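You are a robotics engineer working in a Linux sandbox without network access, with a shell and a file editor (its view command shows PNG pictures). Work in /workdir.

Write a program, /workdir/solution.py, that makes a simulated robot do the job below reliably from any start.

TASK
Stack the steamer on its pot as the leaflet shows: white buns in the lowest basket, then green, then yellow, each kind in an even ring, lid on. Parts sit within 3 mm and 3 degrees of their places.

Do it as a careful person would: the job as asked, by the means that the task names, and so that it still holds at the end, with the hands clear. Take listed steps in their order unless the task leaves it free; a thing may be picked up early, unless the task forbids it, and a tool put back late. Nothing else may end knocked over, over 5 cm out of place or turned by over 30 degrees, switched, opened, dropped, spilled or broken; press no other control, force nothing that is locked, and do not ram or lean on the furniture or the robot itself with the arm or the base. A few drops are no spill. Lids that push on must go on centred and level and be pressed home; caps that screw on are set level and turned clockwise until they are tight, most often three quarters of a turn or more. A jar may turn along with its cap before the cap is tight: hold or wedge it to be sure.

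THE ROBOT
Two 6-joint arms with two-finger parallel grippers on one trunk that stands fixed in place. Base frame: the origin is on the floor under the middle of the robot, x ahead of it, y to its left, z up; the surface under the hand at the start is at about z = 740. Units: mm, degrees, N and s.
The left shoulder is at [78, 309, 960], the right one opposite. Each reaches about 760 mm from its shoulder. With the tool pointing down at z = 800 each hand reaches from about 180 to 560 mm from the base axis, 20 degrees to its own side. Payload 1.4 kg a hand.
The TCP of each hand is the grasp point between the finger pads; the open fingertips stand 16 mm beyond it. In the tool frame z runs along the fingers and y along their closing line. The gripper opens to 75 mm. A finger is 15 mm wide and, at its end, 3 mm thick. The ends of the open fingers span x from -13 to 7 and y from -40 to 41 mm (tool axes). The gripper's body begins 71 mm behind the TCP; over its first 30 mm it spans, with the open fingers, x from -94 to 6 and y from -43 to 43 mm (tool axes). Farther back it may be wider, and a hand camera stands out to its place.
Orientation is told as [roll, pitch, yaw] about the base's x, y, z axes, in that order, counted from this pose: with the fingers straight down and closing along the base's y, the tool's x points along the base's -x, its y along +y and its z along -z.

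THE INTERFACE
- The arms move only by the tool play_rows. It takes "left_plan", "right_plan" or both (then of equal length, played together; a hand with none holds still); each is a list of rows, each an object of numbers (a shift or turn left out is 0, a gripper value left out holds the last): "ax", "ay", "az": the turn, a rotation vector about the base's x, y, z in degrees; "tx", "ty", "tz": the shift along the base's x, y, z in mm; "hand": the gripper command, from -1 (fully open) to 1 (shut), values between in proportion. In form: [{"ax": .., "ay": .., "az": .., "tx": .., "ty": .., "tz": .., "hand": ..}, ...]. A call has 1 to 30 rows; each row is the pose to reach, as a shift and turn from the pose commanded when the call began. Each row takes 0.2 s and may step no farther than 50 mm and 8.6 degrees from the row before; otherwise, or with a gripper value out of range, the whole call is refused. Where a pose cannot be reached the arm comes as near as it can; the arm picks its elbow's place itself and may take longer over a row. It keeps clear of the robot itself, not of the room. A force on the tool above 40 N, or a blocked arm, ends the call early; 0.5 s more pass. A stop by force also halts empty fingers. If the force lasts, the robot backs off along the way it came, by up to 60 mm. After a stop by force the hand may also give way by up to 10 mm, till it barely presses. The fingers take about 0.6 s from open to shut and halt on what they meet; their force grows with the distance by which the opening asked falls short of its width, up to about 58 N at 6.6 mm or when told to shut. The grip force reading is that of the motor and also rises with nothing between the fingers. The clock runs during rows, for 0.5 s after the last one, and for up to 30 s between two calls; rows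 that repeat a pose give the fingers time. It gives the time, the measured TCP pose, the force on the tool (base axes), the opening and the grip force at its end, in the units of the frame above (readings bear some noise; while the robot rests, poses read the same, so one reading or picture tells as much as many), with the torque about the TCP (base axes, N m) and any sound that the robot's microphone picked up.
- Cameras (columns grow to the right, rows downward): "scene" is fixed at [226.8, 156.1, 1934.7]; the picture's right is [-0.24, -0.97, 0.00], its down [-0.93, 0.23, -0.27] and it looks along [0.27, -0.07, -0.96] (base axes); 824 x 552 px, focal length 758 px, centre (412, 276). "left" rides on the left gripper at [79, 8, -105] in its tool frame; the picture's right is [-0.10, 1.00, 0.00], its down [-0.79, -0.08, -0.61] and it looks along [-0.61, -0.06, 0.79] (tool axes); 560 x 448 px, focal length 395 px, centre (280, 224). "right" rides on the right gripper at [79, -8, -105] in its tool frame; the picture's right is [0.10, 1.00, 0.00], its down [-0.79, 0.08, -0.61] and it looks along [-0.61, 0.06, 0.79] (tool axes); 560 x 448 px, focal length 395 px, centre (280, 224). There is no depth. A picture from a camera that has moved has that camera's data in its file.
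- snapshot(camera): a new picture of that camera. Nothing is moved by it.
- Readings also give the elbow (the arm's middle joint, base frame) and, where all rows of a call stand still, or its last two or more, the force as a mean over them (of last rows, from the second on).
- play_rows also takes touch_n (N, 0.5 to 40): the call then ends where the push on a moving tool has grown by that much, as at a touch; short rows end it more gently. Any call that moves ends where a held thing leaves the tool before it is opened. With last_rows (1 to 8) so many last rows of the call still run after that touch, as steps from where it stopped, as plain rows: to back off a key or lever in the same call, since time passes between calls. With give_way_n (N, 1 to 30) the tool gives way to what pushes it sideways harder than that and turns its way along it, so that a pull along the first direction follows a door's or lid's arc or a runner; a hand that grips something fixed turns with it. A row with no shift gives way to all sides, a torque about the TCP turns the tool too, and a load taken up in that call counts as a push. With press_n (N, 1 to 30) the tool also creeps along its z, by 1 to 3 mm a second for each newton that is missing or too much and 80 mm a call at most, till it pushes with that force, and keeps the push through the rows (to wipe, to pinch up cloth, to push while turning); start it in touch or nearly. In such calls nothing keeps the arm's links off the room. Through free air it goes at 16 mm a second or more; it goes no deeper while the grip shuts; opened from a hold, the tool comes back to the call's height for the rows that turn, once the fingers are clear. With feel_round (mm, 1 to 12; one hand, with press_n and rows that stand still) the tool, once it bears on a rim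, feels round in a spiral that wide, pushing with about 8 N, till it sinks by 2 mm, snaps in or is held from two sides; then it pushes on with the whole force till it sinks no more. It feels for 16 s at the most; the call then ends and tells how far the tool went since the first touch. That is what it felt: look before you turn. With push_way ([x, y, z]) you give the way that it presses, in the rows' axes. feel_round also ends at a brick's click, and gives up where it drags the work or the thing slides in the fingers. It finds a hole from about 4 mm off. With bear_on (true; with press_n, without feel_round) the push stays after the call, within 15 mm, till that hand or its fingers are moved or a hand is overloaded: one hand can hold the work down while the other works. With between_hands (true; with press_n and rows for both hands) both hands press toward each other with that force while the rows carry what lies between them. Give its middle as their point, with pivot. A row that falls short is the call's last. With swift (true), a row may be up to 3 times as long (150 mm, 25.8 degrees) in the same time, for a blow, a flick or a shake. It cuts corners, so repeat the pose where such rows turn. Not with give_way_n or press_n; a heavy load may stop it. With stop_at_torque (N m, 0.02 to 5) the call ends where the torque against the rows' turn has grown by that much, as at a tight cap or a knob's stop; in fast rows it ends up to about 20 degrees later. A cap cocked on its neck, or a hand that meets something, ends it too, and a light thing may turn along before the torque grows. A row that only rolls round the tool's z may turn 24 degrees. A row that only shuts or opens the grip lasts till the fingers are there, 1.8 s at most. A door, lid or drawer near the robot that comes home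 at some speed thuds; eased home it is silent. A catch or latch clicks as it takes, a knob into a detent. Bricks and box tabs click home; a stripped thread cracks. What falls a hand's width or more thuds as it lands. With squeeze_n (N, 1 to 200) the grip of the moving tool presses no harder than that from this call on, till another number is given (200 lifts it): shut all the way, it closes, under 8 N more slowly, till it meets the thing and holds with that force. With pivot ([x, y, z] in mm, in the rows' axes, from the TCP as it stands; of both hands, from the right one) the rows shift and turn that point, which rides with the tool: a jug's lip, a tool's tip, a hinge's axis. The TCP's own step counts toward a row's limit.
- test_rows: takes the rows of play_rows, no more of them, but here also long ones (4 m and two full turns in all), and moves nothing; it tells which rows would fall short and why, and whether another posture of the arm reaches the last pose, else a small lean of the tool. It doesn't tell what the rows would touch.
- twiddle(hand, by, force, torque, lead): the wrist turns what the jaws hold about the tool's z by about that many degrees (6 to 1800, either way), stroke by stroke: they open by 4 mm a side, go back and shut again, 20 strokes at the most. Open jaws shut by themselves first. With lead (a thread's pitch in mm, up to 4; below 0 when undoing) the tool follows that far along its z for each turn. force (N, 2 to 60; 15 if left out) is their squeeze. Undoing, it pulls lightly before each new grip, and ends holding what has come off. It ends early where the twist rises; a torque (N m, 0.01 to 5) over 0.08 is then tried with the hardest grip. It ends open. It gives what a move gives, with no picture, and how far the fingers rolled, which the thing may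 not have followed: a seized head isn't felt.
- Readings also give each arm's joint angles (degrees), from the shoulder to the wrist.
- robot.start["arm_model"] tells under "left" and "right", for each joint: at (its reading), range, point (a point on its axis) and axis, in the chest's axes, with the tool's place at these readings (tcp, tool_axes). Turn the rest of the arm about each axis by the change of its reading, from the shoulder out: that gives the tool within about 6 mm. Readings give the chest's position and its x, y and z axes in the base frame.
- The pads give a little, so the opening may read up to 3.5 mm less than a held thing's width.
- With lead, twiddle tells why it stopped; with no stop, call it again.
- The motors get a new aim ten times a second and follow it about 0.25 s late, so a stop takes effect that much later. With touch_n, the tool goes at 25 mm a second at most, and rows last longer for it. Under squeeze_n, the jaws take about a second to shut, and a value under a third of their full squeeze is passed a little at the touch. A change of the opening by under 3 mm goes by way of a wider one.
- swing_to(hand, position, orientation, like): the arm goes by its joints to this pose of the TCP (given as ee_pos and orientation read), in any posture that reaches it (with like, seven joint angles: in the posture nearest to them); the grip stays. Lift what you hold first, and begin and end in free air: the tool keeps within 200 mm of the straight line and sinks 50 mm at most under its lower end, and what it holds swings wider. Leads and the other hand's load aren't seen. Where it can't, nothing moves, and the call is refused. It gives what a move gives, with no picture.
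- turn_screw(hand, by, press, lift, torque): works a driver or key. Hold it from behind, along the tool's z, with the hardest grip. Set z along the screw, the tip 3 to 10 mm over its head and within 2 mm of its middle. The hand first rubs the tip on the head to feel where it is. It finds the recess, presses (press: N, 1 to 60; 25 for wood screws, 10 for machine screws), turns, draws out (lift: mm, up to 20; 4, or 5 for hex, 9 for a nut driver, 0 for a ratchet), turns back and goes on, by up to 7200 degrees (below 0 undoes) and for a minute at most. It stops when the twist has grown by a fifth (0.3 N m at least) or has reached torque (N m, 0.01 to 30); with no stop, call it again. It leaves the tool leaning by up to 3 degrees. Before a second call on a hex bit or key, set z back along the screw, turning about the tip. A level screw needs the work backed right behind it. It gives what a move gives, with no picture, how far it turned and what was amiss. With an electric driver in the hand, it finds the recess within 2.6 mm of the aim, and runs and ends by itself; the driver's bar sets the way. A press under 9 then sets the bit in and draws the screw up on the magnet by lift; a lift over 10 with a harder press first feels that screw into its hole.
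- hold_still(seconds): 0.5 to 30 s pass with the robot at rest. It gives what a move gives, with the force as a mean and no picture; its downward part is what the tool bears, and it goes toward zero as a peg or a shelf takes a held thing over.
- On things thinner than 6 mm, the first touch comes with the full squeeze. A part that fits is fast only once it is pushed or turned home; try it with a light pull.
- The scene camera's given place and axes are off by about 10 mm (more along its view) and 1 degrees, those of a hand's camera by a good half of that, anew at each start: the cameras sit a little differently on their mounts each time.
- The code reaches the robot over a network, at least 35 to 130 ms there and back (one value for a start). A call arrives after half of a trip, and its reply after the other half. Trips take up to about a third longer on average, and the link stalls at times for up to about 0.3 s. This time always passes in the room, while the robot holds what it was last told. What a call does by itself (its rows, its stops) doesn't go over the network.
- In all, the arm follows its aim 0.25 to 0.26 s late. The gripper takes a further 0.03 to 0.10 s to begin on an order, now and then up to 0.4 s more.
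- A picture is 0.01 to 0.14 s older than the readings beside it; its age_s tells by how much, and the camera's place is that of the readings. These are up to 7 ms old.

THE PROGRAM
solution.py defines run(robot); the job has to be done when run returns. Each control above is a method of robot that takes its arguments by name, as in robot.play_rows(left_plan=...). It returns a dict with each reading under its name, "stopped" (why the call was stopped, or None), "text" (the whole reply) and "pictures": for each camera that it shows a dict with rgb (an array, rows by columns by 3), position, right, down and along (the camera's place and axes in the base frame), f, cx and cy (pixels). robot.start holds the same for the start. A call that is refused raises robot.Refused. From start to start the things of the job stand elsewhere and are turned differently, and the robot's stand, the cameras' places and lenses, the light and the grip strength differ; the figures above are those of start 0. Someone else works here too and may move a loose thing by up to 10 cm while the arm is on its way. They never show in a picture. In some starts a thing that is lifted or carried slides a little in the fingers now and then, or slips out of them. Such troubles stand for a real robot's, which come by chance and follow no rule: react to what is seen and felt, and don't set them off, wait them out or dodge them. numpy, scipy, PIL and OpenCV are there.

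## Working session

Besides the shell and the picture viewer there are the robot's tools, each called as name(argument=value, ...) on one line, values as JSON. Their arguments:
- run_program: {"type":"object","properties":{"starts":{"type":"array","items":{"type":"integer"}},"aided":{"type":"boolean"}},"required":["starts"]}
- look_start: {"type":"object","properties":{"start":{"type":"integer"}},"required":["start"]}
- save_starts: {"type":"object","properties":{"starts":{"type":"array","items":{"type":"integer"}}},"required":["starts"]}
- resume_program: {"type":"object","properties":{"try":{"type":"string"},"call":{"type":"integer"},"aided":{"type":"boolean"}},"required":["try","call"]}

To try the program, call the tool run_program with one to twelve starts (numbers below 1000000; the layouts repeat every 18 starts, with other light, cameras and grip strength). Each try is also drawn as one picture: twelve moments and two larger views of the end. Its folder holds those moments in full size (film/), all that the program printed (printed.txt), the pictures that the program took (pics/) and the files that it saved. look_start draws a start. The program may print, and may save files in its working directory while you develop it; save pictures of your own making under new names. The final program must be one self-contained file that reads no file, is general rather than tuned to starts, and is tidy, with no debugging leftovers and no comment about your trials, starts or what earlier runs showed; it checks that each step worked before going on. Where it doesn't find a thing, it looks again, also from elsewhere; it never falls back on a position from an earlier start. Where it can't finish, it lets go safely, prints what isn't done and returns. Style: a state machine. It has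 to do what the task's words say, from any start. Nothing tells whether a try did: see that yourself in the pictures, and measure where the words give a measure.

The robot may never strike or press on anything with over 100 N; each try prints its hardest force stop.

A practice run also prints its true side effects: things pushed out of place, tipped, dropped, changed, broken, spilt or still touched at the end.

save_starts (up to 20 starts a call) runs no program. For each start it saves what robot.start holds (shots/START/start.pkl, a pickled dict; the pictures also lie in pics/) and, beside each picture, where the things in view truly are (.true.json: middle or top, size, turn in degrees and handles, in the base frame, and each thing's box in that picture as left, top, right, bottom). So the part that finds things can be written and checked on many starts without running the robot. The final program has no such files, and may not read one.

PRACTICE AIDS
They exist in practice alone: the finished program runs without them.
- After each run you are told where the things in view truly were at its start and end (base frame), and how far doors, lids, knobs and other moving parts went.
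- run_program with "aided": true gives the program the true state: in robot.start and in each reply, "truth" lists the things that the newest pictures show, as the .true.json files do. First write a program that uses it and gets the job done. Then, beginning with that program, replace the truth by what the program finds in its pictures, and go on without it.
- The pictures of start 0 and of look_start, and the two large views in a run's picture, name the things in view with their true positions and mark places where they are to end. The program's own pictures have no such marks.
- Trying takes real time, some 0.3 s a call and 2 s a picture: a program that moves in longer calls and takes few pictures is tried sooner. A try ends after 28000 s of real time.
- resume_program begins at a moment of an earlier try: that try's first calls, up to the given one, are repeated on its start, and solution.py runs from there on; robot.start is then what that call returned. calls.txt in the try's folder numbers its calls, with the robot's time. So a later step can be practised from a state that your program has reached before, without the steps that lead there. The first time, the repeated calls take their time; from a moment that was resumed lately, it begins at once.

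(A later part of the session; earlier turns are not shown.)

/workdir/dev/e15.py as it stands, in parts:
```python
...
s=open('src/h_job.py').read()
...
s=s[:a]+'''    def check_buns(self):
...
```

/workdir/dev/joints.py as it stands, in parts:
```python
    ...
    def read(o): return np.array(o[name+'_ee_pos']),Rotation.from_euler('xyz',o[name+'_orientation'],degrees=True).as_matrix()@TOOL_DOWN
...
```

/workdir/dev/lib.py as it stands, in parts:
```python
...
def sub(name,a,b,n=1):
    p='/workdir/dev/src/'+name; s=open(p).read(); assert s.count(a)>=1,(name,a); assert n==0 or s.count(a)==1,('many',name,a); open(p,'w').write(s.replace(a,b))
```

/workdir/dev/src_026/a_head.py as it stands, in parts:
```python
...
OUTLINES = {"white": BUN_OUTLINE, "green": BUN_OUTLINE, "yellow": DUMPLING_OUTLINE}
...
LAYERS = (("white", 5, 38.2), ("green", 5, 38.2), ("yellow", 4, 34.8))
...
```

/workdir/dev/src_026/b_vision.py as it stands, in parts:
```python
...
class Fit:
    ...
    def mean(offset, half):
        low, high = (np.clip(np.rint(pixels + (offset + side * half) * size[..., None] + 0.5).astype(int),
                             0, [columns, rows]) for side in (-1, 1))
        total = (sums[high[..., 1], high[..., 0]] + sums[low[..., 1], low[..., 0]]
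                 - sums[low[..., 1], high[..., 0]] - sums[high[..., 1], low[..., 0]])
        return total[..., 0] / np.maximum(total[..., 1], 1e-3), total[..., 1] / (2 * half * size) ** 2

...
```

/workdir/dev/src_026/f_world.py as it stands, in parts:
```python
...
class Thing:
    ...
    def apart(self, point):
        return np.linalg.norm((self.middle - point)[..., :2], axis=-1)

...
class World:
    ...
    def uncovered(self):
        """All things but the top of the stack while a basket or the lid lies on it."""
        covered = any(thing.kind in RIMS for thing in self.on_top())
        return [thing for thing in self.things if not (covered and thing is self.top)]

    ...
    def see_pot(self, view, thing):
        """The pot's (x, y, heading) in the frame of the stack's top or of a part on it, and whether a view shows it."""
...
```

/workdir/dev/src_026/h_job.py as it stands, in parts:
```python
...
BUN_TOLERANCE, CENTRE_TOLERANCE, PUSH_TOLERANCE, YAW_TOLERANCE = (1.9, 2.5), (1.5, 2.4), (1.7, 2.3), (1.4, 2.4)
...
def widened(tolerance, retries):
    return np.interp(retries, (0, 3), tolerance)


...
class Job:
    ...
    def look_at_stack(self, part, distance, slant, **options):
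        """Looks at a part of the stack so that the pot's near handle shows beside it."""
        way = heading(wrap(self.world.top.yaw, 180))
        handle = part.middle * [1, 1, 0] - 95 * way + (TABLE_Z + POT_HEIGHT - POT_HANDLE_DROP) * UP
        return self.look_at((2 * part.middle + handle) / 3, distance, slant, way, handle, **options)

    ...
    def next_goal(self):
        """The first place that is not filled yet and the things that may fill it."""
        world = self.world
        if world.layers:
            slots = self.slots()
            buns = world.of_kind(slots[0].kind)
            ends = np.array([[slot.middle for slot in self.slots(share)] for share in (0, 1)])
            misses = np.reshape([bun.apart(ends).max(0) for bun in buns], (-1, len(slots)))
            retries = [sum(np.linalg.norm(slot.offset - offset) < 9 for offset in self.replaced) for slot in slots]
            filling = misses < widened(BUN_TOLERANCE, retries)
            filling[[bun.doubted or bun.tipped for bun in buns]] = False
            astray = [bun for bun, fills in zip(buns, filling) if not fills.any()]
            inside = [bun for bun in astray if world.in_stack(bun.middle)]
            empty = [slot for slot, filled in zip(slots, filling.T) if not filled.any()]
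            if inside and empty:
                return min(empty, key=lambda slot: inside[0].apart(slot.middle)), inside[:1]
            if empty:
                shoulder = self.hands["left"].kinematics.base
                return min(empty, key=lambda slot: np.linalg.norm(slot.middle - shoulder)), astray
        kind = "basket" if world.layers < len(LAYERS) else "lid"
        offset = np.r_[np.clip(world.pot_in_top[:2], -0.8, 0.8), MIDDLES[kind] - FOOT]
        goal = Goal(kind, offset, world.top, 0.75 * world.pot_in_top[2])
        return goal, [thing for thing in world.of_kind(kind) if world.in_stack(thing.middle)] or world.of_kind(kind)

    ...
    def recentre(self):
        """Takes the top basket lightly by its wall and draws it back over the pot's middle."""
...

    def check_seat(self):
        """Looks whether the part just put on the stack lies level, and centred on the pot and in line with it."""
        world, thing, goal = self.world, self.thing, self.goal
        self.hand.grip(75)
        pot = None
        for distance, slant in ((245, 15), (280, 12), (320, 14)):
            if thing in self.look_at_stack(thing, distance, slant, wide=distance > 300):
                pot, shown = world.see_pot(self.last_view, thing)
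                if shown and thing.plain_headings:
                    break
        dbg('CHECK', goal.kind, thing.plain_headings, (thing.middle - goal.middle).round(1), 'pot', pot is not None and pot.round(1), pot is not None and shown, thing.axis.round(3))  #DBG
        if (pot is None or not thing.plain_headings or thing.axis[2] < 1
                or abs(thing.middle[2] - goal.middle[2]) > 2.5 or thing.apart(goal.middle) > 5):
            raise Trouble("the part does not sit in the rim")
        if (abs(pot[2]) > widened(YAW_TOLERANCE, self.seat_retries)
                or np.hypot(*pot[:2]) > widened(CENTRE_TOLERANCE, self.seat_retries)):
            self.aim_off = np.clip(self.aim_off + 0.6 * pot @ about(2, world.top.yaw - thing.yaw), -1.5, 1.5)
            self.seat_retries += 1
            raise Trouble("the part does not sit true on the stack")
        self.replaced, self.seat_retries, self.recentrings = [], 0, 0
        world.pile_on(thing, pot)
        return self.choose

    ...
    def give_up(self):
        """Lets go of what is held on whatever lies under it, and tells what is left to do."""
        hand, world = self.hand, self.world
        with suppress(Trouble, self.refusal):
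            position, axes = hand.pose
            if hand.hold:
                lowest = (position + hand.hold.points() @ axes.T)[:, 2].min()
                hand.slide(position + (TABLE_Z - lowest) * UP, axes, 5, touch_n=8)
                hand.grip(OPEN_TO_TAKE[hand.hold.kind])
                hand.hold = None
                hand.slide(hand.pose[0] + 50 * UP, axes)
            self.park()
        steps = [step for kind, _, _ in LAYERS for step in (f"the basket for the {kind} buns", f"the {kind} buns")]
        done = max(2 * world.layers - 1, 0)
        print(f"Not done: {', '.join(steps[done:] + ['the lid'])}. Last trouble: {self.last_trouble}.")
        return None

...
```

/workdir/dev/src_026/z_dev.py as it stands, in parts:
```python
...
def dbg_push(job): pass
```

```bash
cd /workdir; cat dev/src/f_world.py
```

```text
# ---------------------------------------------------------------- the things on the table

class Thing:
    """A part whose middle (for the round parts, that of the top edge) and heading the belief tracks.

    A bun is doubted while it may be a false find or may lie tipped.
    """

    def __init__(self, belief, kind, middle):
        self.belief, self.kind, self.axis = belief, kind, UP
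        self.failed_grips, self.plain_headings, self.sightings, self.doubted = [], 0, 0, False
        self.indices = belief.add(np.r_[middle, 0], [100, 100, 30, 500])

    @property
    def middle(self):
        return self.belief.mean[self.indices[:3]]

    @middle.setter
    def middle(self, point):
        self.belief.mean[self.indices[:3]] = point

    @property
    def yaw(self):
        return self.belief.mean[self.indices[3]]

    @property
    def tipped(self):
        return self.kind in OUTLINES and self.axis[2] < 1

    def apart(self, point):
        return np.linalg.norm((self.middle - point)[..., :2], axis=-1)

    def suppose(self, middle, yaw):
        """Takes in where a hand has just left it."""
        self.belief.correct(self.indices, lambda values: values - np.r_[middle, yaw], np.diag([4, 4, 3, 6.0]) ** 2)

    def stands_at(self, z, spread):
        """Takes in the height of the surface under it; returns whether that agrees with the pictures."""
        middle = z + height_of_middle(self.kind, self.axis)
        return self.belief.correct(self.indices[2:3], lambda values: values - middle, np.eye(1) * spread ** 2, 12) < 12


class Sighting:
    """A fit in its camera's own frame, so that it stays true while the belief changes."""

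    def __init__(self, hand, view, kind, fit, yaw=None):
        self.hand, self.angles, self.kind = hand, hand.angles, kind
        self.place, self.axis = (fit.origin - view.position) @ view.axes, fit.axis @ view.axes
        self.heading = None if yaw is None else heading(yaw) @ view.axes
        self.plain = self.place[2] < 330 and unit(view.position - fit.origin)[2] > 0.65
        self.telling = kind in OUTLINES or fit.seen > (0.45 if self.plain else 0.7)
        size = 3 if kind in OUTLINES else 6
        frame = np.kron(np.eye(size // 3), view.axes)
        known = fit.information[:size, :size] + np.diag([1e-3, 1e-3, 1e-3, 1, 1, 1][:size])
        self.noise = frame.T @ np.linalg.inv(known) @ frame + np.diag(([0.04] * 3 + [3e-6] * 3)[:size])
        self.noise[:3, :3] += np.outer(self.place, self.place) * (0.008 if kind in OUTLINES else 0.002) ** 2

    @property
    def middle(self):
        position, axes = self.hand.camera(self.angles)
        return position + axes @ self.place

    @property
    def upward(self):
        return self.hand.camera(self.angles)[1] @ self.axis

    def correct(self, thing, gate=25.0):
        """Corrects the belief by this sighting of a thing, unless the two disagree."""
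        level = len(self.noise) == 6 and thing.axis[2] == 1
        size = 6 if level else 3

        def misfit(values):
            position, axes = self.hand.camera(self.angles, values[:, :-4])
            shift = np.einsum("ni,nij->nj", values[:, -4:-1] - position, axes) - self.place
            return np.c_[shift, np.cross(self.axis, axes[:, 2])] if level else shift

        def misturn(values):
            way = self.hand.camera(self.angles, values[:, :-4])[1] @ self.heading
            turned = np.degrees(np.arctan2(way[:, 1], way[:, 0])) - values[:, -1]
            return (wrap(turned[0], 180) + wrap(turned - turned[0], 180))[:, None]

        indices = np.r_[self.hand.model.indices, thing.indices]
        surprise = thing.belief.correct(indices, misfit, self.noise[:size, :size], gate)
        if surprise > gate:
            dbg('   surprise', thing.kind, np.round(thing.middle, 1), np.round(self.middle - thing.middle, 1), round(surprise), np.round(self.upward, 3))  #DBG
            return False
        thing.sightings += 1
        if self.heading is not None:
            noise = np.eye(1) * (0.3 if self.plain else 4.0) ** 2
            thing.plain_headings += self.plain
            if thing.belief.correct(indices, misturn, noise, 20) > 20:
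                dbg('   turned', thing.kind, thing.yaw, misturn(thing.belief.mean[indices][None]))  #DBG
                thing.belief.loosen(thing.indices[3:], 20.0)
                thing.belief.correct(indices, misturn, noise)
        return True


def outside(beyond, above):
    """Distance from a solid, given how far beside it and how far above it a point is."""
    return np.hypot(np.maximum(beyond, 0), np.maximum(above, 0)) + np.minimum(np.maximum(beyond, above), 0)


class World:
    """What is known of the table: trays, loose things, and the top part of the stack."""

    CELL = 4.0
    CELLS = np.stack(np.broadcast_arrays(np.arange(100, 900, CELL)[None], np.arange(-720, 860, CELL)[:, None],
                                         TABLE_Z + TRAY_HEIGHT / 2), -1)

    def __init__(self):
        self.belief = Belief()
        self.things, self.trays = [], []
        self.top, self.layers = None, 0
        # The pot's (x, y, heading) in the frame of the stack's top part.
        self.pot_in_top = np.zeros(3)
        self.table, self.blocked = np.zeros(self.CELLS.shape[:2]), []

    def of_kind(self, kind):
        return [thing for thing in self.things if thing.kind == kind and thing is not self.top]

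    def add(self, kind, middle):
        self.things.append(Thing(self.belief, kind, middle))
        return self.things[-1]

    def forget(self, *things):
        self.things = [thing for thing in self.things if thing not in things]

    def in_stack(self, point):
        return self.top is not None and self.top.apart(point) < BASKET_RIM[0]

    def on_top(self):
        """The things that lie in or on the top part of the stack."""
        return [thing for thing in self.things if thing is not self.top and self.in_stack(thing.middle)]

    def uncovered(self):
        """All things but the top of the stack while a basket or the lid lies on it."""
        covered = any(thing.kind in RIMS for thing in self.on_top())
        return [thing for thing in self.things if not (covered and thing is self.top)]

    def shortfall(self, kind):
        """How many parts of a kind that are not covered yet have no known place."""
        counts = {bun: count for bun, count, _ in LAYERS[max(self.layers - 1, 0):]}
        counts.update(pot=self.top is None, basket=len(LAYERS) - self.layers, lid=self.layers <= len(LAYERS))
        return max(counts.get(kind, 0), 0) - len(self.of_kind(kind))

    def missing(self):
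        return [kind for kind in MIDDLES if self.shortfall(kind) > 0]

    def pile_on(self, thing, pot):
        """Makes a part the top of the stack, given the pot in its frame, and forgets what it covers."""
        self.forget(self.top, *(other for other in self.on_top() if other is not thing))
        self.top, self.layers, self.pot_in_top = thing, self.layers + 1, pot

    # -- surfaces

    def map_surfaces(self, views):
        """Finds the trays and the bare table in several views."""
        tray, table, weight = np.zeros((3,) + self.table.shape)
        for view in views:
            light, red, yellow = np.moveaxis(view.sample(view.colours, view.project(self.CELLS)), -1, 0)
            sure = view.sees(self.CELLS) * (np.linalg.norm(self.CELLS - view.position, axis=-1) / 400) ** -4
            tray += sure * ((red < -0.09) & (abs(yellow) < 0.2))
            table += sure * ((abs(red) < 0.07) & (abs(yellow) < 0.12) & (light > -0.7))
            weight += sure
        self.table = table / (weight + 0.02)
        votes = ((tray - table) / (weight + 0.02)).astype(np.float32)
        side, pivot = int(TRAY_SIDE / self.CELL), (votes.shape[1] / 2, votes.shape[0] / 2)
        self.trays = []
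        while len(self.trays) < 2:
            options = []
            for yaw in np.arange(-45, 45, 1.0):
                back = cv2.getRotationMatrix2D(pivot, -yaw, 1.0)
                back[:, 2] -= back[:, :2] @ [100, 0]
                turned = cv2.warpAffine(votes, back, (votes.shape[1] + 200, votes.shape[0]),
                                        flags=cv2.INTER_LINEAR | cv2.WARP_INVERSE_MAP)
                _, best, _, at = cv2.minMaxLoc(cv2.blur(turned, (side, side)))
                options.append((best, yaw, back @ np.r_[at, 1]))
            best, yaw, at = max(options, key=lambda option: option[0])
            if best < 0.08:
                break
            self.trays.append((self.CELLS[0, 0] + np.r_[at * self.CELL, 0], about(2, yaw)))
            votes[self.beyond_tray(self.CELLS, self.trays[-1]) < 15] = -1

    @staticmethod
    def beyond_tray(points, tray):
        return abs((points - tray[0]) @ tray[1][:, :2]).max(-1) - TRAY_SIDE / 2

    def surface(self, point):
        """The height of what a thing stands on at a place, and how sure that is."""
        if self.in_stack(point):
            return self.top.middle[2] - BASKET_DEPTH, 0.6
        beyond = min((self.beyond_tray(point, tray) for tray in self.trays), default=0.0)
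        if abs(beyond) < 8:
            return TABLE_Z + TRAY_FLOOR / 2, 2.5
        return TABLE_Z + TRAY_FLOOR * (beyond < 0), 0.5

    def bare(self, point, radius):
        """Whether a part of some radius can stand at a place on the table or on a tray."""
        beyond = min((self.beyond_tray(point, tray) for tray in self.trays), default=np.inf)
        table = self.table[np.linalg.norm((self.CELLS - point)[..., :2], axis=-1) < radius + 23].mean()
        return (all(np.hypot(*(point - other)[:2]) > radius + 40 for other in self.blocked)
                and ((beyond < -radius - 25 and table < 0.25) or (beyond > radius + 20 and table > 0.8)))

    def by_leaflet(self, points):
        """How deep points lie in the room where the leaflet may stand, which leans back behind the pot."""
        pots = [self.top] if self.top else self.of_kind("pot")
        x, y, z = np.moveaxis(points - np.r_[pots[0].middle[:2] if pots else (500, 130), TABLE_Z], -1, 0)
        return np.maximum(x - 150 - 0.3 * z, 0) * (abs(y) < 360) * (z < 330)

    def solids(self, without, berth):
        """Upright rings and discs as (centre, inner radius, outer radius, top, rounding).

        Baskets are hollow where no berth is asked for, which is kept from the stack.
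        """
        for thing in self.things:
            middle = thing.middle
            if thing is without:
                continue
            if thing.kind == "yellow" or thing.tipped:
                yield middle, -99, 11, middle[2] + 11, 5
            elif thing.kind in OUTLINES:
                yield middle, -99, 0, middle[2] - 2.5, 16.8
            elif thing.kind == "basket":
                inner = BASKET_RIM[0] if berth is None else -99
                yield middle, inner, BASKET_RIM[1], middle[2], berth if berth and thing is self.top else 0
            elif thing.kind == "lid":
                yield middle, -99, BASKET_RIM[1], middle[2] + 4, 0
                yield middle, -99, 24, middle[2] + LID_HEIGHT - LID_EDGE, 0
            if thing.kind == "pot" or thing is self.top:
                yield middle, *POT_RIM, TABLE_Z + POT_HEIGHT, (berth or 0) / 2
                for handle in middle + 92 * heading(thing.yaw + np.array([-12, 12, 168, 192])):
                    yield handle, -99, 18, TABLE_Z + POT_HEIGHT - POT_HANDLE_DROP, 5 + (berth or 0) / 2

    def clearance(self, points, radii, arms, without=None, rise=0.0, berth=0.0):
        """The least distance of each set of balls, which may yet rise, from the things.

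        Flat surfaces count as twice as far.
        """
        trunk = outside(points[..., 0] - TRUNK_FRONT, abs(points[..., 1]) - TRUNK_SIDE) - radii
        plate = outside(outside(points[..., 0] - PLATE_FRONT, abs(points[..., 1]) - PLATE_SIDE),
                        np.maximum(points[..., 2] - PLATE_TOP, PLATE_BOTTOM - rise - points[..., 2])) - radii - 12
        gaps = np.minimum(np.minimum(trunk, plate), 2 * (points[..., 2] - TABLE_Z - radii))
        low, high = (bound(points.reshape(-1, 3), axis=0) for bound in (np.min, np.max))
        for tray in self.trays:
            beyond = self.beyond_tray(points, tray)
            floor = 2 * (outside(beyond, points[..., 2] - TABLE_Z - TRAY_FLOOR) - radii)
            rim = outside(abs(beyond + 4) - 5, points[..., 2] - TABLE_Z - TRAY_HEIGHT) - radii
            gaps = np.minimum(gaps, np.minimum(floor, rim))
        for centre, inner, outer, top, rounding in [*arms, *self.solids(without, berth)]:
            if np.all(abs(np.clip(centre, low, high) - centre)[:2] < outer + 60) and low[2] < top + 80:
                radius = np.hypot(points[..., 0] - centre[0], points[..., 1] - centre[1])
                beyond = np.maximum(inner - radius, radius - outer)
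                gaps = np.minimum(gaps, outside(beyond, points[..., 2] - top) - rounding - radii)
        return gaps.min(-1)

    # -- seeing

    def hidden(self, eyes, points):
        """Whether the robot's plate or the stack stands between eyes and points beside it."""
        line = points + np.multiply.outer(np.linspace(0, 1, 30), eyes - points)
        x, y, z = np.moveaxis(line, -1, 0)
        blocked = (x < PLATE_FRONT + 8) & (abs(y) < PLATE_SIDE) & (z > PLATE_BOTTOM - 8) & (z < PLATE_TOP + 8)
        if self.top:
            blocked |= ((self.top.apart(line) < POT_RIM[1] + 10) & (z < self.top.middle[2])
                        & (self.top.apart(points) > POT_RIM[1] + 10))
        return blocked.any(0)

    def shows(self, view, points):
        """Whether a view would show buns at these points well."""
        whole = view.sees(points[:, None] + rim_points(25, 0, 6)).all(1)
        return whole & (np.linalg.norm(points - view.position, axis=1) < 450) & ~self.hidden(view.position, points)

    def see(self, hand, view, wide=False, lost=()):
        """Updates the belief from a view; returns the things that it shows. Buns of lost kinds may lie tipped."""
        sightings = []
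        for thing in self.uncovered():
            if thing.kind in RIMS and view.sees(thing.middle + rim_points(BASKET_RIM[1], 0)).mean() > 0.3:
                sightings += self._sight_known(hand, view, thing)
        if wide:
            sightings += self._sight_others(hand, view, sightings)
        seen = self._take_in(sightings, view)
        hand.aim(view)

        def in_the_open(point):
            return (130 < point[0] < 800 and np.linalg.norm(point - view.position) < 650
                    and all(thing.apart(point) > 70 for thing in self.things if thing.kind in RIMS))

        seen += self._take_in([Sighting(hand, view, kind, fit) for kind in OUTLINES for fit in find_buns(
            view, kind, TABLE_Z + TRAY_FLOOR / 2, in_the_open, self.of_kind(kind), kind in lost)], view)
        hand.aim(view)
        return seen

    def see_inside(self, hand, view, kind, lost):
        """Updates the buns of a kind in the top basket; returns those that the view shows."""
        view = view.within(self.top.middle + rim_points(BASKET_RIM[0] + 1, 0, 48))
        fits = find_buns(view, kind, self.top.middle[2] - BASKET_DEPTH, self.in_stack, self.of_kind(kind),
                         self.shortfall(kind) > 0 or kind in lost, inside=True)
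        return self._take_in([Sighting(hand, view, kind, fit) for fit in fits], view)

    def see_pot(self, view, thing):
        """The pot's (x, y, heading) in the frame of the stack's top or of a part on it, and whether a view shows it."""
        middle = self.top.middle + about(2, self.top.yaw) @ np.r_[self.pot_in_top[:2], 0]
        pot = np.r_[(middle - thing.middle)[:2], self.top.yaw + self.pot_in_top[2]]
        fit = fit_rim_edges(view, BASKET_RIM, Fit(thing.middle, UP), (4, 3, 2, 2), 20, 0.01)
        height = (self.layers - (thing is self.top)) * (BASKET_HEIGHT - FOOT) + MIDDLES[thing.kind] - FOOT
        found = pot_under(view, fit.origin, height, pot) if fit.support > 0.7 else None
        dbg('  pot', thing.kind, self.layers - (thing is self.top), 'expected', pot.round(1), 'found', None if found is None else found.round(1), 'yaw', round(thing.yaw, 1), thing is self.top)  #DBG
        if found is not None:
            pot += 0.9 * (found - pot)
        return np.r_[pot[:2], wrap(pot[2] - thing.yaw, 180)] @ about(2, thing.yaw), found is not None

    @staticmethod
    def _rim(view, kind, middle, axis, least_seen):
        for reach in (14.0, 28.0):
            fit = fit_rim(view, RIMS[kind], middle, axis, reach)
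            if fit.seen < least_seen or fit.support > 0.72 or np.linalg.norm(middle - view.position) > 280:
                break
        if fit.seen < least_seen or fit.support < 0.72:
            return None
        rings = np.vstack([circle(view, fit, radius)[0] for radius in (np.mean(RIMS[kind]), RIMS[kind][0] - 4)])
        yellow = np.percentile(view.sample(view.colours, view.project(rings))[view.sees(rings), 2], 70)
        return fit if (yellow < 0.11) == (kind == "pot") else None

    def _sight_known(self, hand, view, thing):
        fit = self._rim(view, thing.kind, thing.middle, thing.axis, 0.28)
        if fit is None or abs(fit.origin[2] - thing.middle[2]) > 20:
            return []
        return [Sighting(hand, view, thing.kind, fit, YAW_FINDERS[thing.kind](view, fit))]

    def _sight_others(self, hand, view, known):
        """Searches the whole view for the stack's top, for a part on it, and for baskets and the lid on the table."""
        levels, found = [("pot", TABLE_Z + POT_HEIGHT)], []
        if self.top:
            following = "basket" if self.layers < len(LAYERS) else "lid"
            levels = [(self.top.kind, self.top.middle[2]), (following, self.top.middle[2] + MIDDLES[following] - FOOT)]
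        for kind, z in levels + [(kind, TABLE_Z + TRAY_FLOOR / 2 + MIDDLES[kind]) for kind in ("basket", "lid")]:
            spots = islice(rim_spots(view, RIMS[kind], z, view.on_plane(np.array([280, 150.0]), z), 280), 40)
            for spot in islice((spot for spot in spots if all(
                    np.linalg.norm((spot - other.middle)[:2]) > 100 for other in known + found)), 5):
                fit = self._rim(view, kind, spot, UP, 0.5)
                if fit and abs(fit.origin[2] - z) < 35 and (kind == "lid") == (weave_yaw(view, fit) is not None):
                    found.append(Sighting(hand, view, kind, fit, YAW_FINDERS[kind](view, fit)))
        return found

    def _common_shift(self, sightings):
        """The shift that brings the most sightings onto known things, a short one being favoured."""
        shifts = np.reshape([thing.middle - middle for kind, middle in [(one.kind, one.middle) for one in sightings]
                             for thing in self.things if thing.kind == kind], (-1, 3))
        options = np.vstack([np.zeros(3), shifts])
        votes = np.exp(-np.square(options[:, None] - shifts).sum(-1) / 15 ** 2).sum(1)
        return options[np.argmax(votes - np.linalg.norm(options, axis=1) / 25)]

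    def _take_in(self, sightings, view):
        """Matches sightings with known things, the nearest first; the others are moved or new things."""
        seen, doubtful = [], []

        def nearest(sighting, shift=0.0):
            middle = sighting.middle + shift
            return min(((np.linalg.norm((thing.middle - middle) * [1, 1, 2]), thing) for thing in self.uncovered()
                        if thing.kind == sighting.kind and thing not in seen),
                       key=lambda pair: pair[0], default=(np.inf, None))

        while sightings:
            shift = 0.0 if seen else self._common_shift(sightings)
            sighting = min(sightings, key=lambda one: nearest(one, shift)[0])
            sightings.remove(sighting)
            distance, thing = nearest(sighting, shift)
            if distance < 60 and sighting.correct(thing):
                seen.append(thing)
            elif sighting.telling or distance > 60:
                doubtful.append(sighting)
        for sighting in doubtful:
            distance, thing = nearest(sighting)
            if distance < 110 and self._may_have_moved(thing, sighting, distance, view):
                dbg('   moved', thing.kind, thing.middle.round(1), sighting.middle.round(1))  #DBG
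                self._move(thing, sighting, distance)
                seen.append(thing)
            else:
                thing = self.add(sighting.kind, sighting.middle)
                thing.doubted = thing.kind in OUTLINES
                if self._place(thing, sighting) and all(
                        other is thing or np.linalg.norm(other.middle - thing.middle) > 20
                        for other in self.of_kind(thing.kind)):
                    seen.append(thing)
                else:
                    self.forget(thing)
        return seen

    def _may_have_moved(self, thing, sighting, distance, view):
        if thing.kind in RIMS:
            return thing is not self.top or abs(sighting.middle[2] - thing.middle[2]) < 25
        return distance < 24 or (self.shortfall(thing.kind) <= 0 and view.sees(thing.middle[None]).all()
                                 and self.in_stack(thing.middle) == self.in_stack(sighting.middle))

    def _move(self, thing, sighting, distance):
        """Sets anew a thing that shows that far from its place; a slight miss of the stack may be the arm's."""
        riders, before, yaw = self.on_top() if thing is self.top else [], thing.middle, thing.yaw
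        if thing is self.top:
            self.belief.loosen(thing.indices, [1.5, 1.5, 0, 0.5] if distance < 6 else [30, 30, 0, distance])
            sighting.hand.model.doubt()
        else:
            self.belief.loosen(thing.indices, [30, 30, 5, distance])
        thing.doubted |= thing.kind in OUTLINES and distance > 12
        self._place(thing, sighting)
        for rider in riders:
            rider.middle = thing.middle + about(2, thing.yaw - yaw) @ (rider.middle - before)
            self.belief.loosen(rider.indices[:2], distance / 3)

    def _place(self, thing, sighting):
        """Sets a new or moved thing by a sighting; returns whether such a thing can be there."""
        least_tilt = {"basket": 1.5, "lid": 2.6}.get(thing.kind, 45.0)
        tilted = sighting.upward[2] < np.cos(np.radians(least_tilt)) and self.trays and thing.kind != "pot"
        thing.axis = sighting.upward if tilted and thing is not self.top else UP
        if not sighting.correct(thing):
            return False
        if thing.kind == "pot":
            return thing.stands_at(TABLE_Z, 0.3)
        if thing.kind in RIMS and (thing.axis[2] < 1 or self.in_stack(thing.middle)):
            return True
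        z, spread = self.surface(thing.middle)
        return thing.stands_at(z, spread + 1.5 * thing.doubted)
```

```bash
cd /workdir; cat dev/src/z_dev.py; cat dev/lib.py; cat dev/build.py; diff dev/src_025/h_job.py dev/src/h_job.py | head -150
```

```text
# ---- development only
import pickle as _pickle, time as _time
_LOG = open('debug.txt', 'w'); _CALLS = [0, 0.0, None]; _N = [0]
_NM = {'white': 'pork bun', 'green': 'spinach bun', 'yellow': 'open dumpling', 'pot': 'steamer pot', 'basket': 'bamboo basket', 'lid': 'bamboo lid'}
def dbg(*a):
    print('[%d %.0f %.0f]' % (_CALLS[0], _CALLS[1], _time.process_time()), *a, file=_LOG, flush=True)
def tool_text(axes):
    z, y, x = Rotation.from_matrix(axes @ TOOL_DOWN).as_euler('ZYX', degrees=True)
    return '(%.0f %.0f %.0f)' % (z, -y, x)
class _Robot:
    def __init__(s, r): s.r = r; s.start = r.start; s.Refused = r.Refused; s.f = open('calls.pkl', 'wb'); _pickle.dump(('start', {}, _plain(r.start)), s.f)
    def __getattr__(s, n):
        def call(**k):
            o = getattr(s.r, n)(**k); _CALLS[0] += 1; _CALLS[1] = o.get('t', _CALLS[1]); _CALLS[2] = o.get('truth', _CALLS[2])
            if 't' in o: _CALLS[3:] = [o]
            if o.get('sound') or 'ound' in o.get('text', ''): dbg('SOUND', [l for l in o['text'].splitlines() if 'ound' in l])
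            _pickle.dump((n, k, _plain(o)), s.f); s.f.flush(); return o
        return call
def _plain(o):
    o = dict(o)
    if 'pictures' in o: o['pictures'] = {c: {k: v for k, v in p.items() if k != 'rgb'} for c, p in o['pictures'].items()}
    return o
def dbg_robot(r): return _Robot(r)
_VIEWS = open('views.pkl', 'wb')
def dbg_view(job, view):
    h = job.hand; _N[0] += 1
    _pickle.dump(dict(call=_CALLS[0], hand=h.name, f=view.f, position=view.position, axes=view.axes, grey=view.grey, width=h.width, angles=h.angles, pose=h.pose, mount=h.mount,
        hold=h.hold and dict(h.hold.__dict__), things=[(t.kind, t.middle, t.yaw, t.axis, t is job.world.top) for t in job.world.things], truth=_CALLS[2]), _VIEWS); _VIEWS.flush()
    job._before = h.pose
def dbg_seen(job, view, seen):
    p, R = job.hand.pose
    dbg(' look', job.hand.name, p.round(0), tool_text(R), 'jump', (p - job._before[0]).round(1), rotvec_of(R @ job._before[1].T).round(1), ''.join(t.kind[0] for t in seen))
    if _CALLS[2]:
        E = []
        for t in seen:
            c = [np.r_[x['centre'][:2], x['foot_top_z'][0] + MIDDLES[t.kind], x['yaw']] for x in _CALLS[2] if x['name'] == _NM[t.kind]]
            if c:
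                c = min(c, key=lambda c: np.linalg.norm(c[:3] - t.middle))
                if np.linalg.norm(c[:3] - t.middle) < 40 and job.world.in_stack(t.middle): E.append((t.kind[0], c.tolist(), (t.middle - c[:3]).round(1).tolist()) + ((round(float(wrap(t.yaw - c[3] - 90, 180)), 1),) if t.kind not in OUTLINES else ()))
        if E: dbg('   truth', *E)
def dbg_pose(job, tag, *more):
    h = job.hand; p, R = h.pose; o = _CALLS[3]
    dbg('  ' + tag, p.round(1), tool_text(R), 'w', h.width, o[h.name + '_gripper_force'], 'F', o[h.name + '_wrist_force'], 'lag', (h.commanded[0] - h.read[0]).round(1), *more, *([('held', (p + R @ h.hold.middle).round(1).tolist())] if h.hold else []))
def dbg_world(job):
    for t in job.world.things: dbg('  thing', t.kind, t.middle.round(1), round(t.yaw, 1))
    dbg('  trays', [(c.round(0).tolist(), round(bearing(m[:, 0]))) for c, m in job.world.trays])
    for h in job.hands.values(): dbg('  errors', h.name, job.world.belief.mean[h.model.indices].round(1).tolist(), h.mount[0].round(1), h.mount_support)
    _pickle.dump(dict(mean=job.world.belief.mean, cov=job.world.belief.cov, things=[(t.kind, t.indices) for t in job.world.things], trays=job.world.trays, table=job.world.table, mounts={n: h.mount for n, h in job.hands.items()}), open('world.pkl', 'wb'))
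def dbg_hook(job): pass
def dbg_after(job): pass
def dbg_push(job): pass
import sys,glob,json,pickle,numpy as np,os
from PIL import Image
def load(upto='y'):
    src=''.join(open(f).read() for f in sorted(glob.glob('/workdir/dev/src/[a-%s]_*.py'%upto)))
    src=''.join(l for l in src.splitlines(True) if '#DBG' not in l)
    g={}; exec(compile(src,'sol','exec'),g); return g
def pic(path):
    j=json.load(open(path[:-4]+'.json')); j['rgb']=np.array(Image.open(path).convert('RGB')); return j
def unpickle(p):
    out=[];f=open(p,'rb')
    while True:
        try: out.append(pickle.load(f))
        except EOFError: return out
def sub(name,a,b,n=1):
    p='/workdir/dev/src/'+name; s=open(p).read(); assert s.count(a)>=1,(name,a); assert n==0 or s.count(a)==1,('many',name,a); open(p,'w').write(s.replace(a,b))
import sys,glob,os
os.chdir('/workdir')
final='final' in sys.argv
src=''.join(open(f).read() for f in sorted(glob.glob('dev/src/[a-y]_*.py')))
if final: src=''.join(l for l in src.splitlines(True) if '#DBG' not in l)
else:
    src+=open('dev/src/z_dev.py').read()
    for a in sys.argv[1:]: src+='\n'+open(a).read()
open('solution.py','w').write(src);compile(src,'solution.py','exec');print(len(src.splitlines()),'lines')
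8,9c8,9
< BUN_TOLERANCE, CENTRE_TOLERANCE, YAW_TOLERANCE = (1.9, 2.5), (1.5, 2.4), (1.4, 2.4)
< MOST_SETBACKS, MOST_DEAD_ENDS, MOST_TAKES = 25, 4, 75
---
> BUN_TOLERANCE, CENTRE_TOLERANCE, PUSH_TOLERANCE, YAW_TOLERANCE = (1.9, 2.5), (1.5, 2.4), (1.7, 2.3), (1.4, 2.4)
> MOST_SETBACKS, MOST_DEAD_ENDS, MOST_TAKES, MOST_RECENTRINGS = 25, 4, 75, 5
41c41
<         self.setbacks, self.dead_ends, self.takes, self.seat_retries = 0, 0, 0, 0
---
>         self.setbacks = self.dead_ends = self.takes = self.seat_retries = self.recentrings = 0
106,107c106,107
<     def look_at(self, point, distance, slant, way=np.zeros(3), **options):
<         self.travel(*viewpoints(self.world, self.hand, point, distance, slant, way))
---
>     def look_at(self, point, *stance, **options):
>         self.travel(*viewpoints(self.world, self.hand, point, *stance))
109a110,115
>     def look_at_stack(self, part, distance, slant, **options):
>         """Looks at a part of the stack so that the pot's near handle shows beside it."""
>         way = heading(wrap(self.world.top.yaw, 180))
>         handle = part.middle * [1, 1, 0] - 95 * way + (TABLE_Z + POT_HEIGHT - POT_HANDLE_DROP) * UP
>         return self.look_at((2 * part.middle + handle) / 3, distance, slant, way, handle, **options)
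> 
499,500c505,506
<         """Looks into the top basket till every bun in it has shown."""
<         world = self.world
---
>         """Looks into the top basket till every bun in it has shown, and whether the basket has been pushed."""
>         world, top = self.world, self.world.top
502,503c508,509
<         unseen = [bun for bun in world.of_kind(self.goal.kind) if world.in_stack(bun.middle)]
<         for bun in unseen:
---
>         buns = {bun for bun in world.of_kind(self.goal.kind) if world.in_stack(bun.middle)}
>         for bun in buns:
505,513c511,554
<         for distance, slant in ((240, 18), (280, 6), (260, 26)):
<             seen = self.look_at(world.top.middle - 30 * UP, distance, slant, wide=slant < 10, inside=True)
<             dbg('CHECK', self.goal.kind, [(t.middle - min((s.middle for s in self.slots()), key=t.apart)).round(1).tolist() for t in seen if t.kind == self.goal.kind and world.in_stack(t.middle)])  #DBG
<             unseen = [bun for bun in unseen if bun not in seen]
<             if not unseen:
<                 return self.choose
<         dbg('UNSEEN', [b.middle.round(1) for b in unseen])  #DBG
<         world.forget(*unseen)
<         raise Trouble("a bun does not show in the basket")
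---
>         seen, pot_shown = self.look_at_stack(top, 245, 15, inside=True), False
>         if top in seen:
>             world.pot_in_top, pot_shown = world.see_pot(self.last_view, top)
>         for distance, slant in ((280, 6), (260, 26)):
>             if buns - set(seen):
>                 seen += self.look_at(top.middle - 30 * UP, distance, slant, wide=slant < 10, inside=True)
>         dbg('CHECK', self.goal.kind, [(t.middle - min((s.middle for s in self.slots()), key=t.apart)).round(1).tolist() for t in seen if t.kind == self.goal.kind and world.in_stack(t.middle)])  #DBG
>         if buns - set(seen):
>             world.forget(*buns - set(seen))
>             raise Trouble("a bun does not show in the basket")
>         dbg_push(self)  #DBG
>         pushed = pot_shown and np.hypot(*world.pot_in_top[:2]) > widened(PUSH_TOLERANCE, self.recentrings)
>         return self.recentre if pushed and self.recentrings < MOST_RECENTRINGS else self.choose
> 
>     def recentre(self):
>         """Takes the top basket lightly by its wall and draws it back over the pot's middle."""
>         hand, world, top = self.hand, self.world, self.world.top
>         self.recentrings += 1
>         shift = about(2, top.yaw) @ (world.pot_in_top * [1, 1, 0])
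>         grips = Grips(world, hand, top, top.middle, UP, CLEARANCES[0])
>         grips.merit += 8 * abs(grips.axes[..., 1] @ unit(shift))
>         grip = grips.best(top.middle, top.yaw)
>         if not grip:
>             return self.choose
>         offset, axes, _ = grip
>         dbg('PINCH', shift.round(1), tool_text(axes), offset.round(1))  #DBG
>         hand.grip(OPEN_TO_TAKE["basket"])
>         self.travel_to(top.middle + offset + 46 * UP, axes)
>         if top not in self.look(inside=True):
>             raise Trouble("the basket does not show under the hand")
>         position = top.middle + offset + 6 * UP
>         if abs(self.lower(position, axes, (20, 8), across=1.0, up=1.5)).max() > 3.2:
>             raise Trouble("the hand does not get to the basket")
>         hand.grip(0, squeeze_n=LIGHT_SQUEEZE)
>         dbg_pose(self, 'pinched', (hand.pose[0] - position).round(1))  #DBG
>         position[2] = hand.pose[0][2]
>         hand.settle(position + shift, hand.pose[1], across=0.5, up=2.0, tries=5)
>         dbg_pose(self, 'drawn', (hand.pose[0] - position).round(1))  #DBG
>         hand.grip(OPEN_TO_LEAVE["basket"])
>         hand.slide(position + shift + 40 * UP, axes)
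>         for thing in [*world.on_top(), top]:
>             thing.middle = thing.middle + shift
>         world.belief.loosen(top.indices[:2], 1.0)
>         return self.check_buns
517c558
<         world, thing, goal, below = self.world, self.thing, self.goal, self.world.top
---
>         world, thing, goal = self.world, self.thing, self.goal
519,521c560
<         way = heading(wrap(below.yaw, 180))
<         handle = thing.middle * [1, 1, 0] - 95 * way + (TABLE_Z + POT_HEIGHT - POT_HANDLE_DROP) * UP
<         found = None
---
>         pot = None
523,525c562,564
<             if thing in self.look_at((2 * thing.middle + handle) / 3, distance, slant, way, wide=distance > 300):
<                 found = world.see_pot(self.last_view, thing)
<                 if found is not None and thing.plain_headings:
---
>             if thing in self.look_at_stack(thing, distance, slant, wide=distance > 300):
>                 pot, shown = world.see_pot(self.last_view, thing)
>                 if shown and thing.plain_headings:
527,534c566,568
<         pot = world.expected_pot(thing)
<         dbg('  pot', thing.kind, world.layers, 'expected', pot.round(1), 'found', None if found is None else found.round(1), 'yaw', round(thing.yaw, 1))  #DBG
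<         if found is not None:
<             pot += 0.85 * (found - pot)
<         pot[2] = wrap(pot[2] - thing.yaw, 180)
<         dbg('CHECK', goal.kind, thing.plain_headings, (thing.middle - goal.middle).round(1), 'pot', pot.round(1), found is not None, thing.axis.round(3))  #DBG
<         if not (thing.plain_headings and thing.axis[2] == 1 and abs(thing.middle[2] - goal.middle[2]) < 2.5
<                 and thing.apart(goal.middle) < 5):
---
>         dbg('CHECK', goal.kind, thing.plain_headings, (thing.middle - goal.middle).round(1), 'pot', pot is not None and pot.round(1), pot is not None and shown, thing.axis.round(3))  #DBG
>         if (pot is None or not thing.plain_headings or thing.axis[2] < 1
>                 or abs(thing.middle[2] - goal.middle[2]) > 2.5 or thing.apart(goal.middle) > 5):
538c572
<             self.aim_off = np.clip(self.aim_off + 0.6 * pot @ about(2, below.yaw), -1.5, 1.5)
---
>             self.aim_off = np.clip(self.aim_off + 0.6 * pot @ about(2, world.top.yaw - thing.yaw), -1.5, 1.5)
541c575
<         self.replaced, self.seat_retries = [], 0
---
>         self.replaced, self.seat_retries, self.recentrings = [], 0, 0
```

```bash
cd /workdir/dev; cat > /tmp/e1.py <<'EOF'
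from lib import *
import re
p='/workdir/dev/src/h_job.py'; s=open(p).read()
a=s.index("    def recentre(self):"); b=s.index("    def check_seat(self):")
open(p,'w').write(s[:a]+s[b:])
sub('h_job.py','''BUN_TOLERANCE, CENTRE_TOLERANCE, PUSH_TOLERANCE, YAW_TOLERANCE = (1.9, 2.5), (1.5, 2.4), (1.7, 2.3), (1.4, 2.4)
MOST_SETBACKS, MOST_DEAD_ENDS, MOST_TAKES, MOST_RECENTRINGS = 25, 4, 75, 5''','''BUN_TOLERANCE, CENTRE_TOLERANCE, YAW_TOLERANCE = (2.0, 2.5), (1.5, 2.4), (1.4, 2.4)
MOST_SETBACKS, MOST_DEAD_ENDS, MOST_TAKES = 25, 4, 75''')
sub('h_job.py',' = self.seat_retries = self.recentrings = 0',' = self.seat_retries = 0')
sub('h_job.py','self.replaced, self.seat_retries, self.recentrings = [], 0, 0','self.replaced, self.seat_retries = [], 0')
sub('h_job.py','''        """Looks into the top basket till every bun in it has shown, and whether the basket has been pushed."""''','''        """Looks how the top basket now sits over the pot, and into it till every bun in it has shown."""''')
sub('h_job.py','''        seen, pot_shown = self.look_at_stack(top, 245, 15, inside=True), False
        if top in seen:
            world.pot_in_top, pot_shown = world.see_pot(self.last_view, top)
''','''        seen = self.look_at_stack(top, 245, 15, inside=True)
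        if top in seen:
            world.pot_in_top = world.see_pot(self.last_view, top)[0]
''')
sub('h_job.py','''        dbg_push(self)  #DBG
        pushed = pot_shown and np.hypot(*world.pot_in_top[:2]) > widened(PUSH_TOLERANCE, self.recentrings)
        return self.recentre if pushed and self.recentrings < MOST_RECENTRINGS else self.choose
''','''        return self.choose
''')
sub('z_dev.py','def dbg_push(job): pass\n','')
sub('h_job.py','''        world = self.world
        if world.layers:
            slots = self.slots()
''','''        world = self.world
        if world.layers and world.top in world.uncovered():
            slots = self.slots()
''')
sub('h_job.py','''            misses = np.reshape([bun.apart(ends).max(0) for bun in buns], (-1, len(slots)))
''','''            misses = np.reshape([np.minimum(bun.apart(ends).max(0), bun.apart(ends.mean(0)) + 0.9) for bun in buns],
                                (-1, len(slots)))
''')
sub('h_job.py','''        done = max(2 * world.layers - 1, 0)
        print(f"Not done: {', '.join(steps[done:] + ['the lid'])}. Last trouble: {self.last_trouble}.")
''','''        done = 2 * world.layers - (0 < world.layers <= len(LAYERS) and self.next_goal()[0].kind in OUTLINES)
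        to_do = ", ".join([*steps, "the lid"][done:]) or "parking the hand"
        print(f"Not done: {to_do}. Last trouble: {self.last_trouble}.")
''')
EOF
python3 /tmp/e1.py 2>&1 | tail -3 || true; cp /tmp/e1.py e1.py; grep -n "recentr\|LIGHT_SQUEEZE" src/*.py | head
```

```text
  File "/tmp/e1.py", line 1, in <module>
    from lib import *
ModuleNotFoundError: No module named 'lib'
src/g_plan.py:12:LIGHT_SQUEEZE = 7
src/h_job.py:41:        self.setbacks = self.dead_ends = self.takes = self.seat_retries = self.recentrings = 0
src/h_job.py:522:        pushed = pot_shown and np.hypot(*world.pot_in_top[:2]) > widened(PUSH_TOLERANCE, self.recentrings)
src/h_job.py:523:        return self.recentre if pushed and self.recentrings < MOST_RECENTRINGS else self.choose
src/h_job.py:525:    def recentre(self):
src/h_job.py:528:        self.recentrings += 1
src/h_job.py:544:        hand.grip(0, squeeze_n=LIGHT_SQUEEZE)
src/h_job.py:575:        self.replaced, self.seat_retries, self.recentrings = [], 0, 0
```

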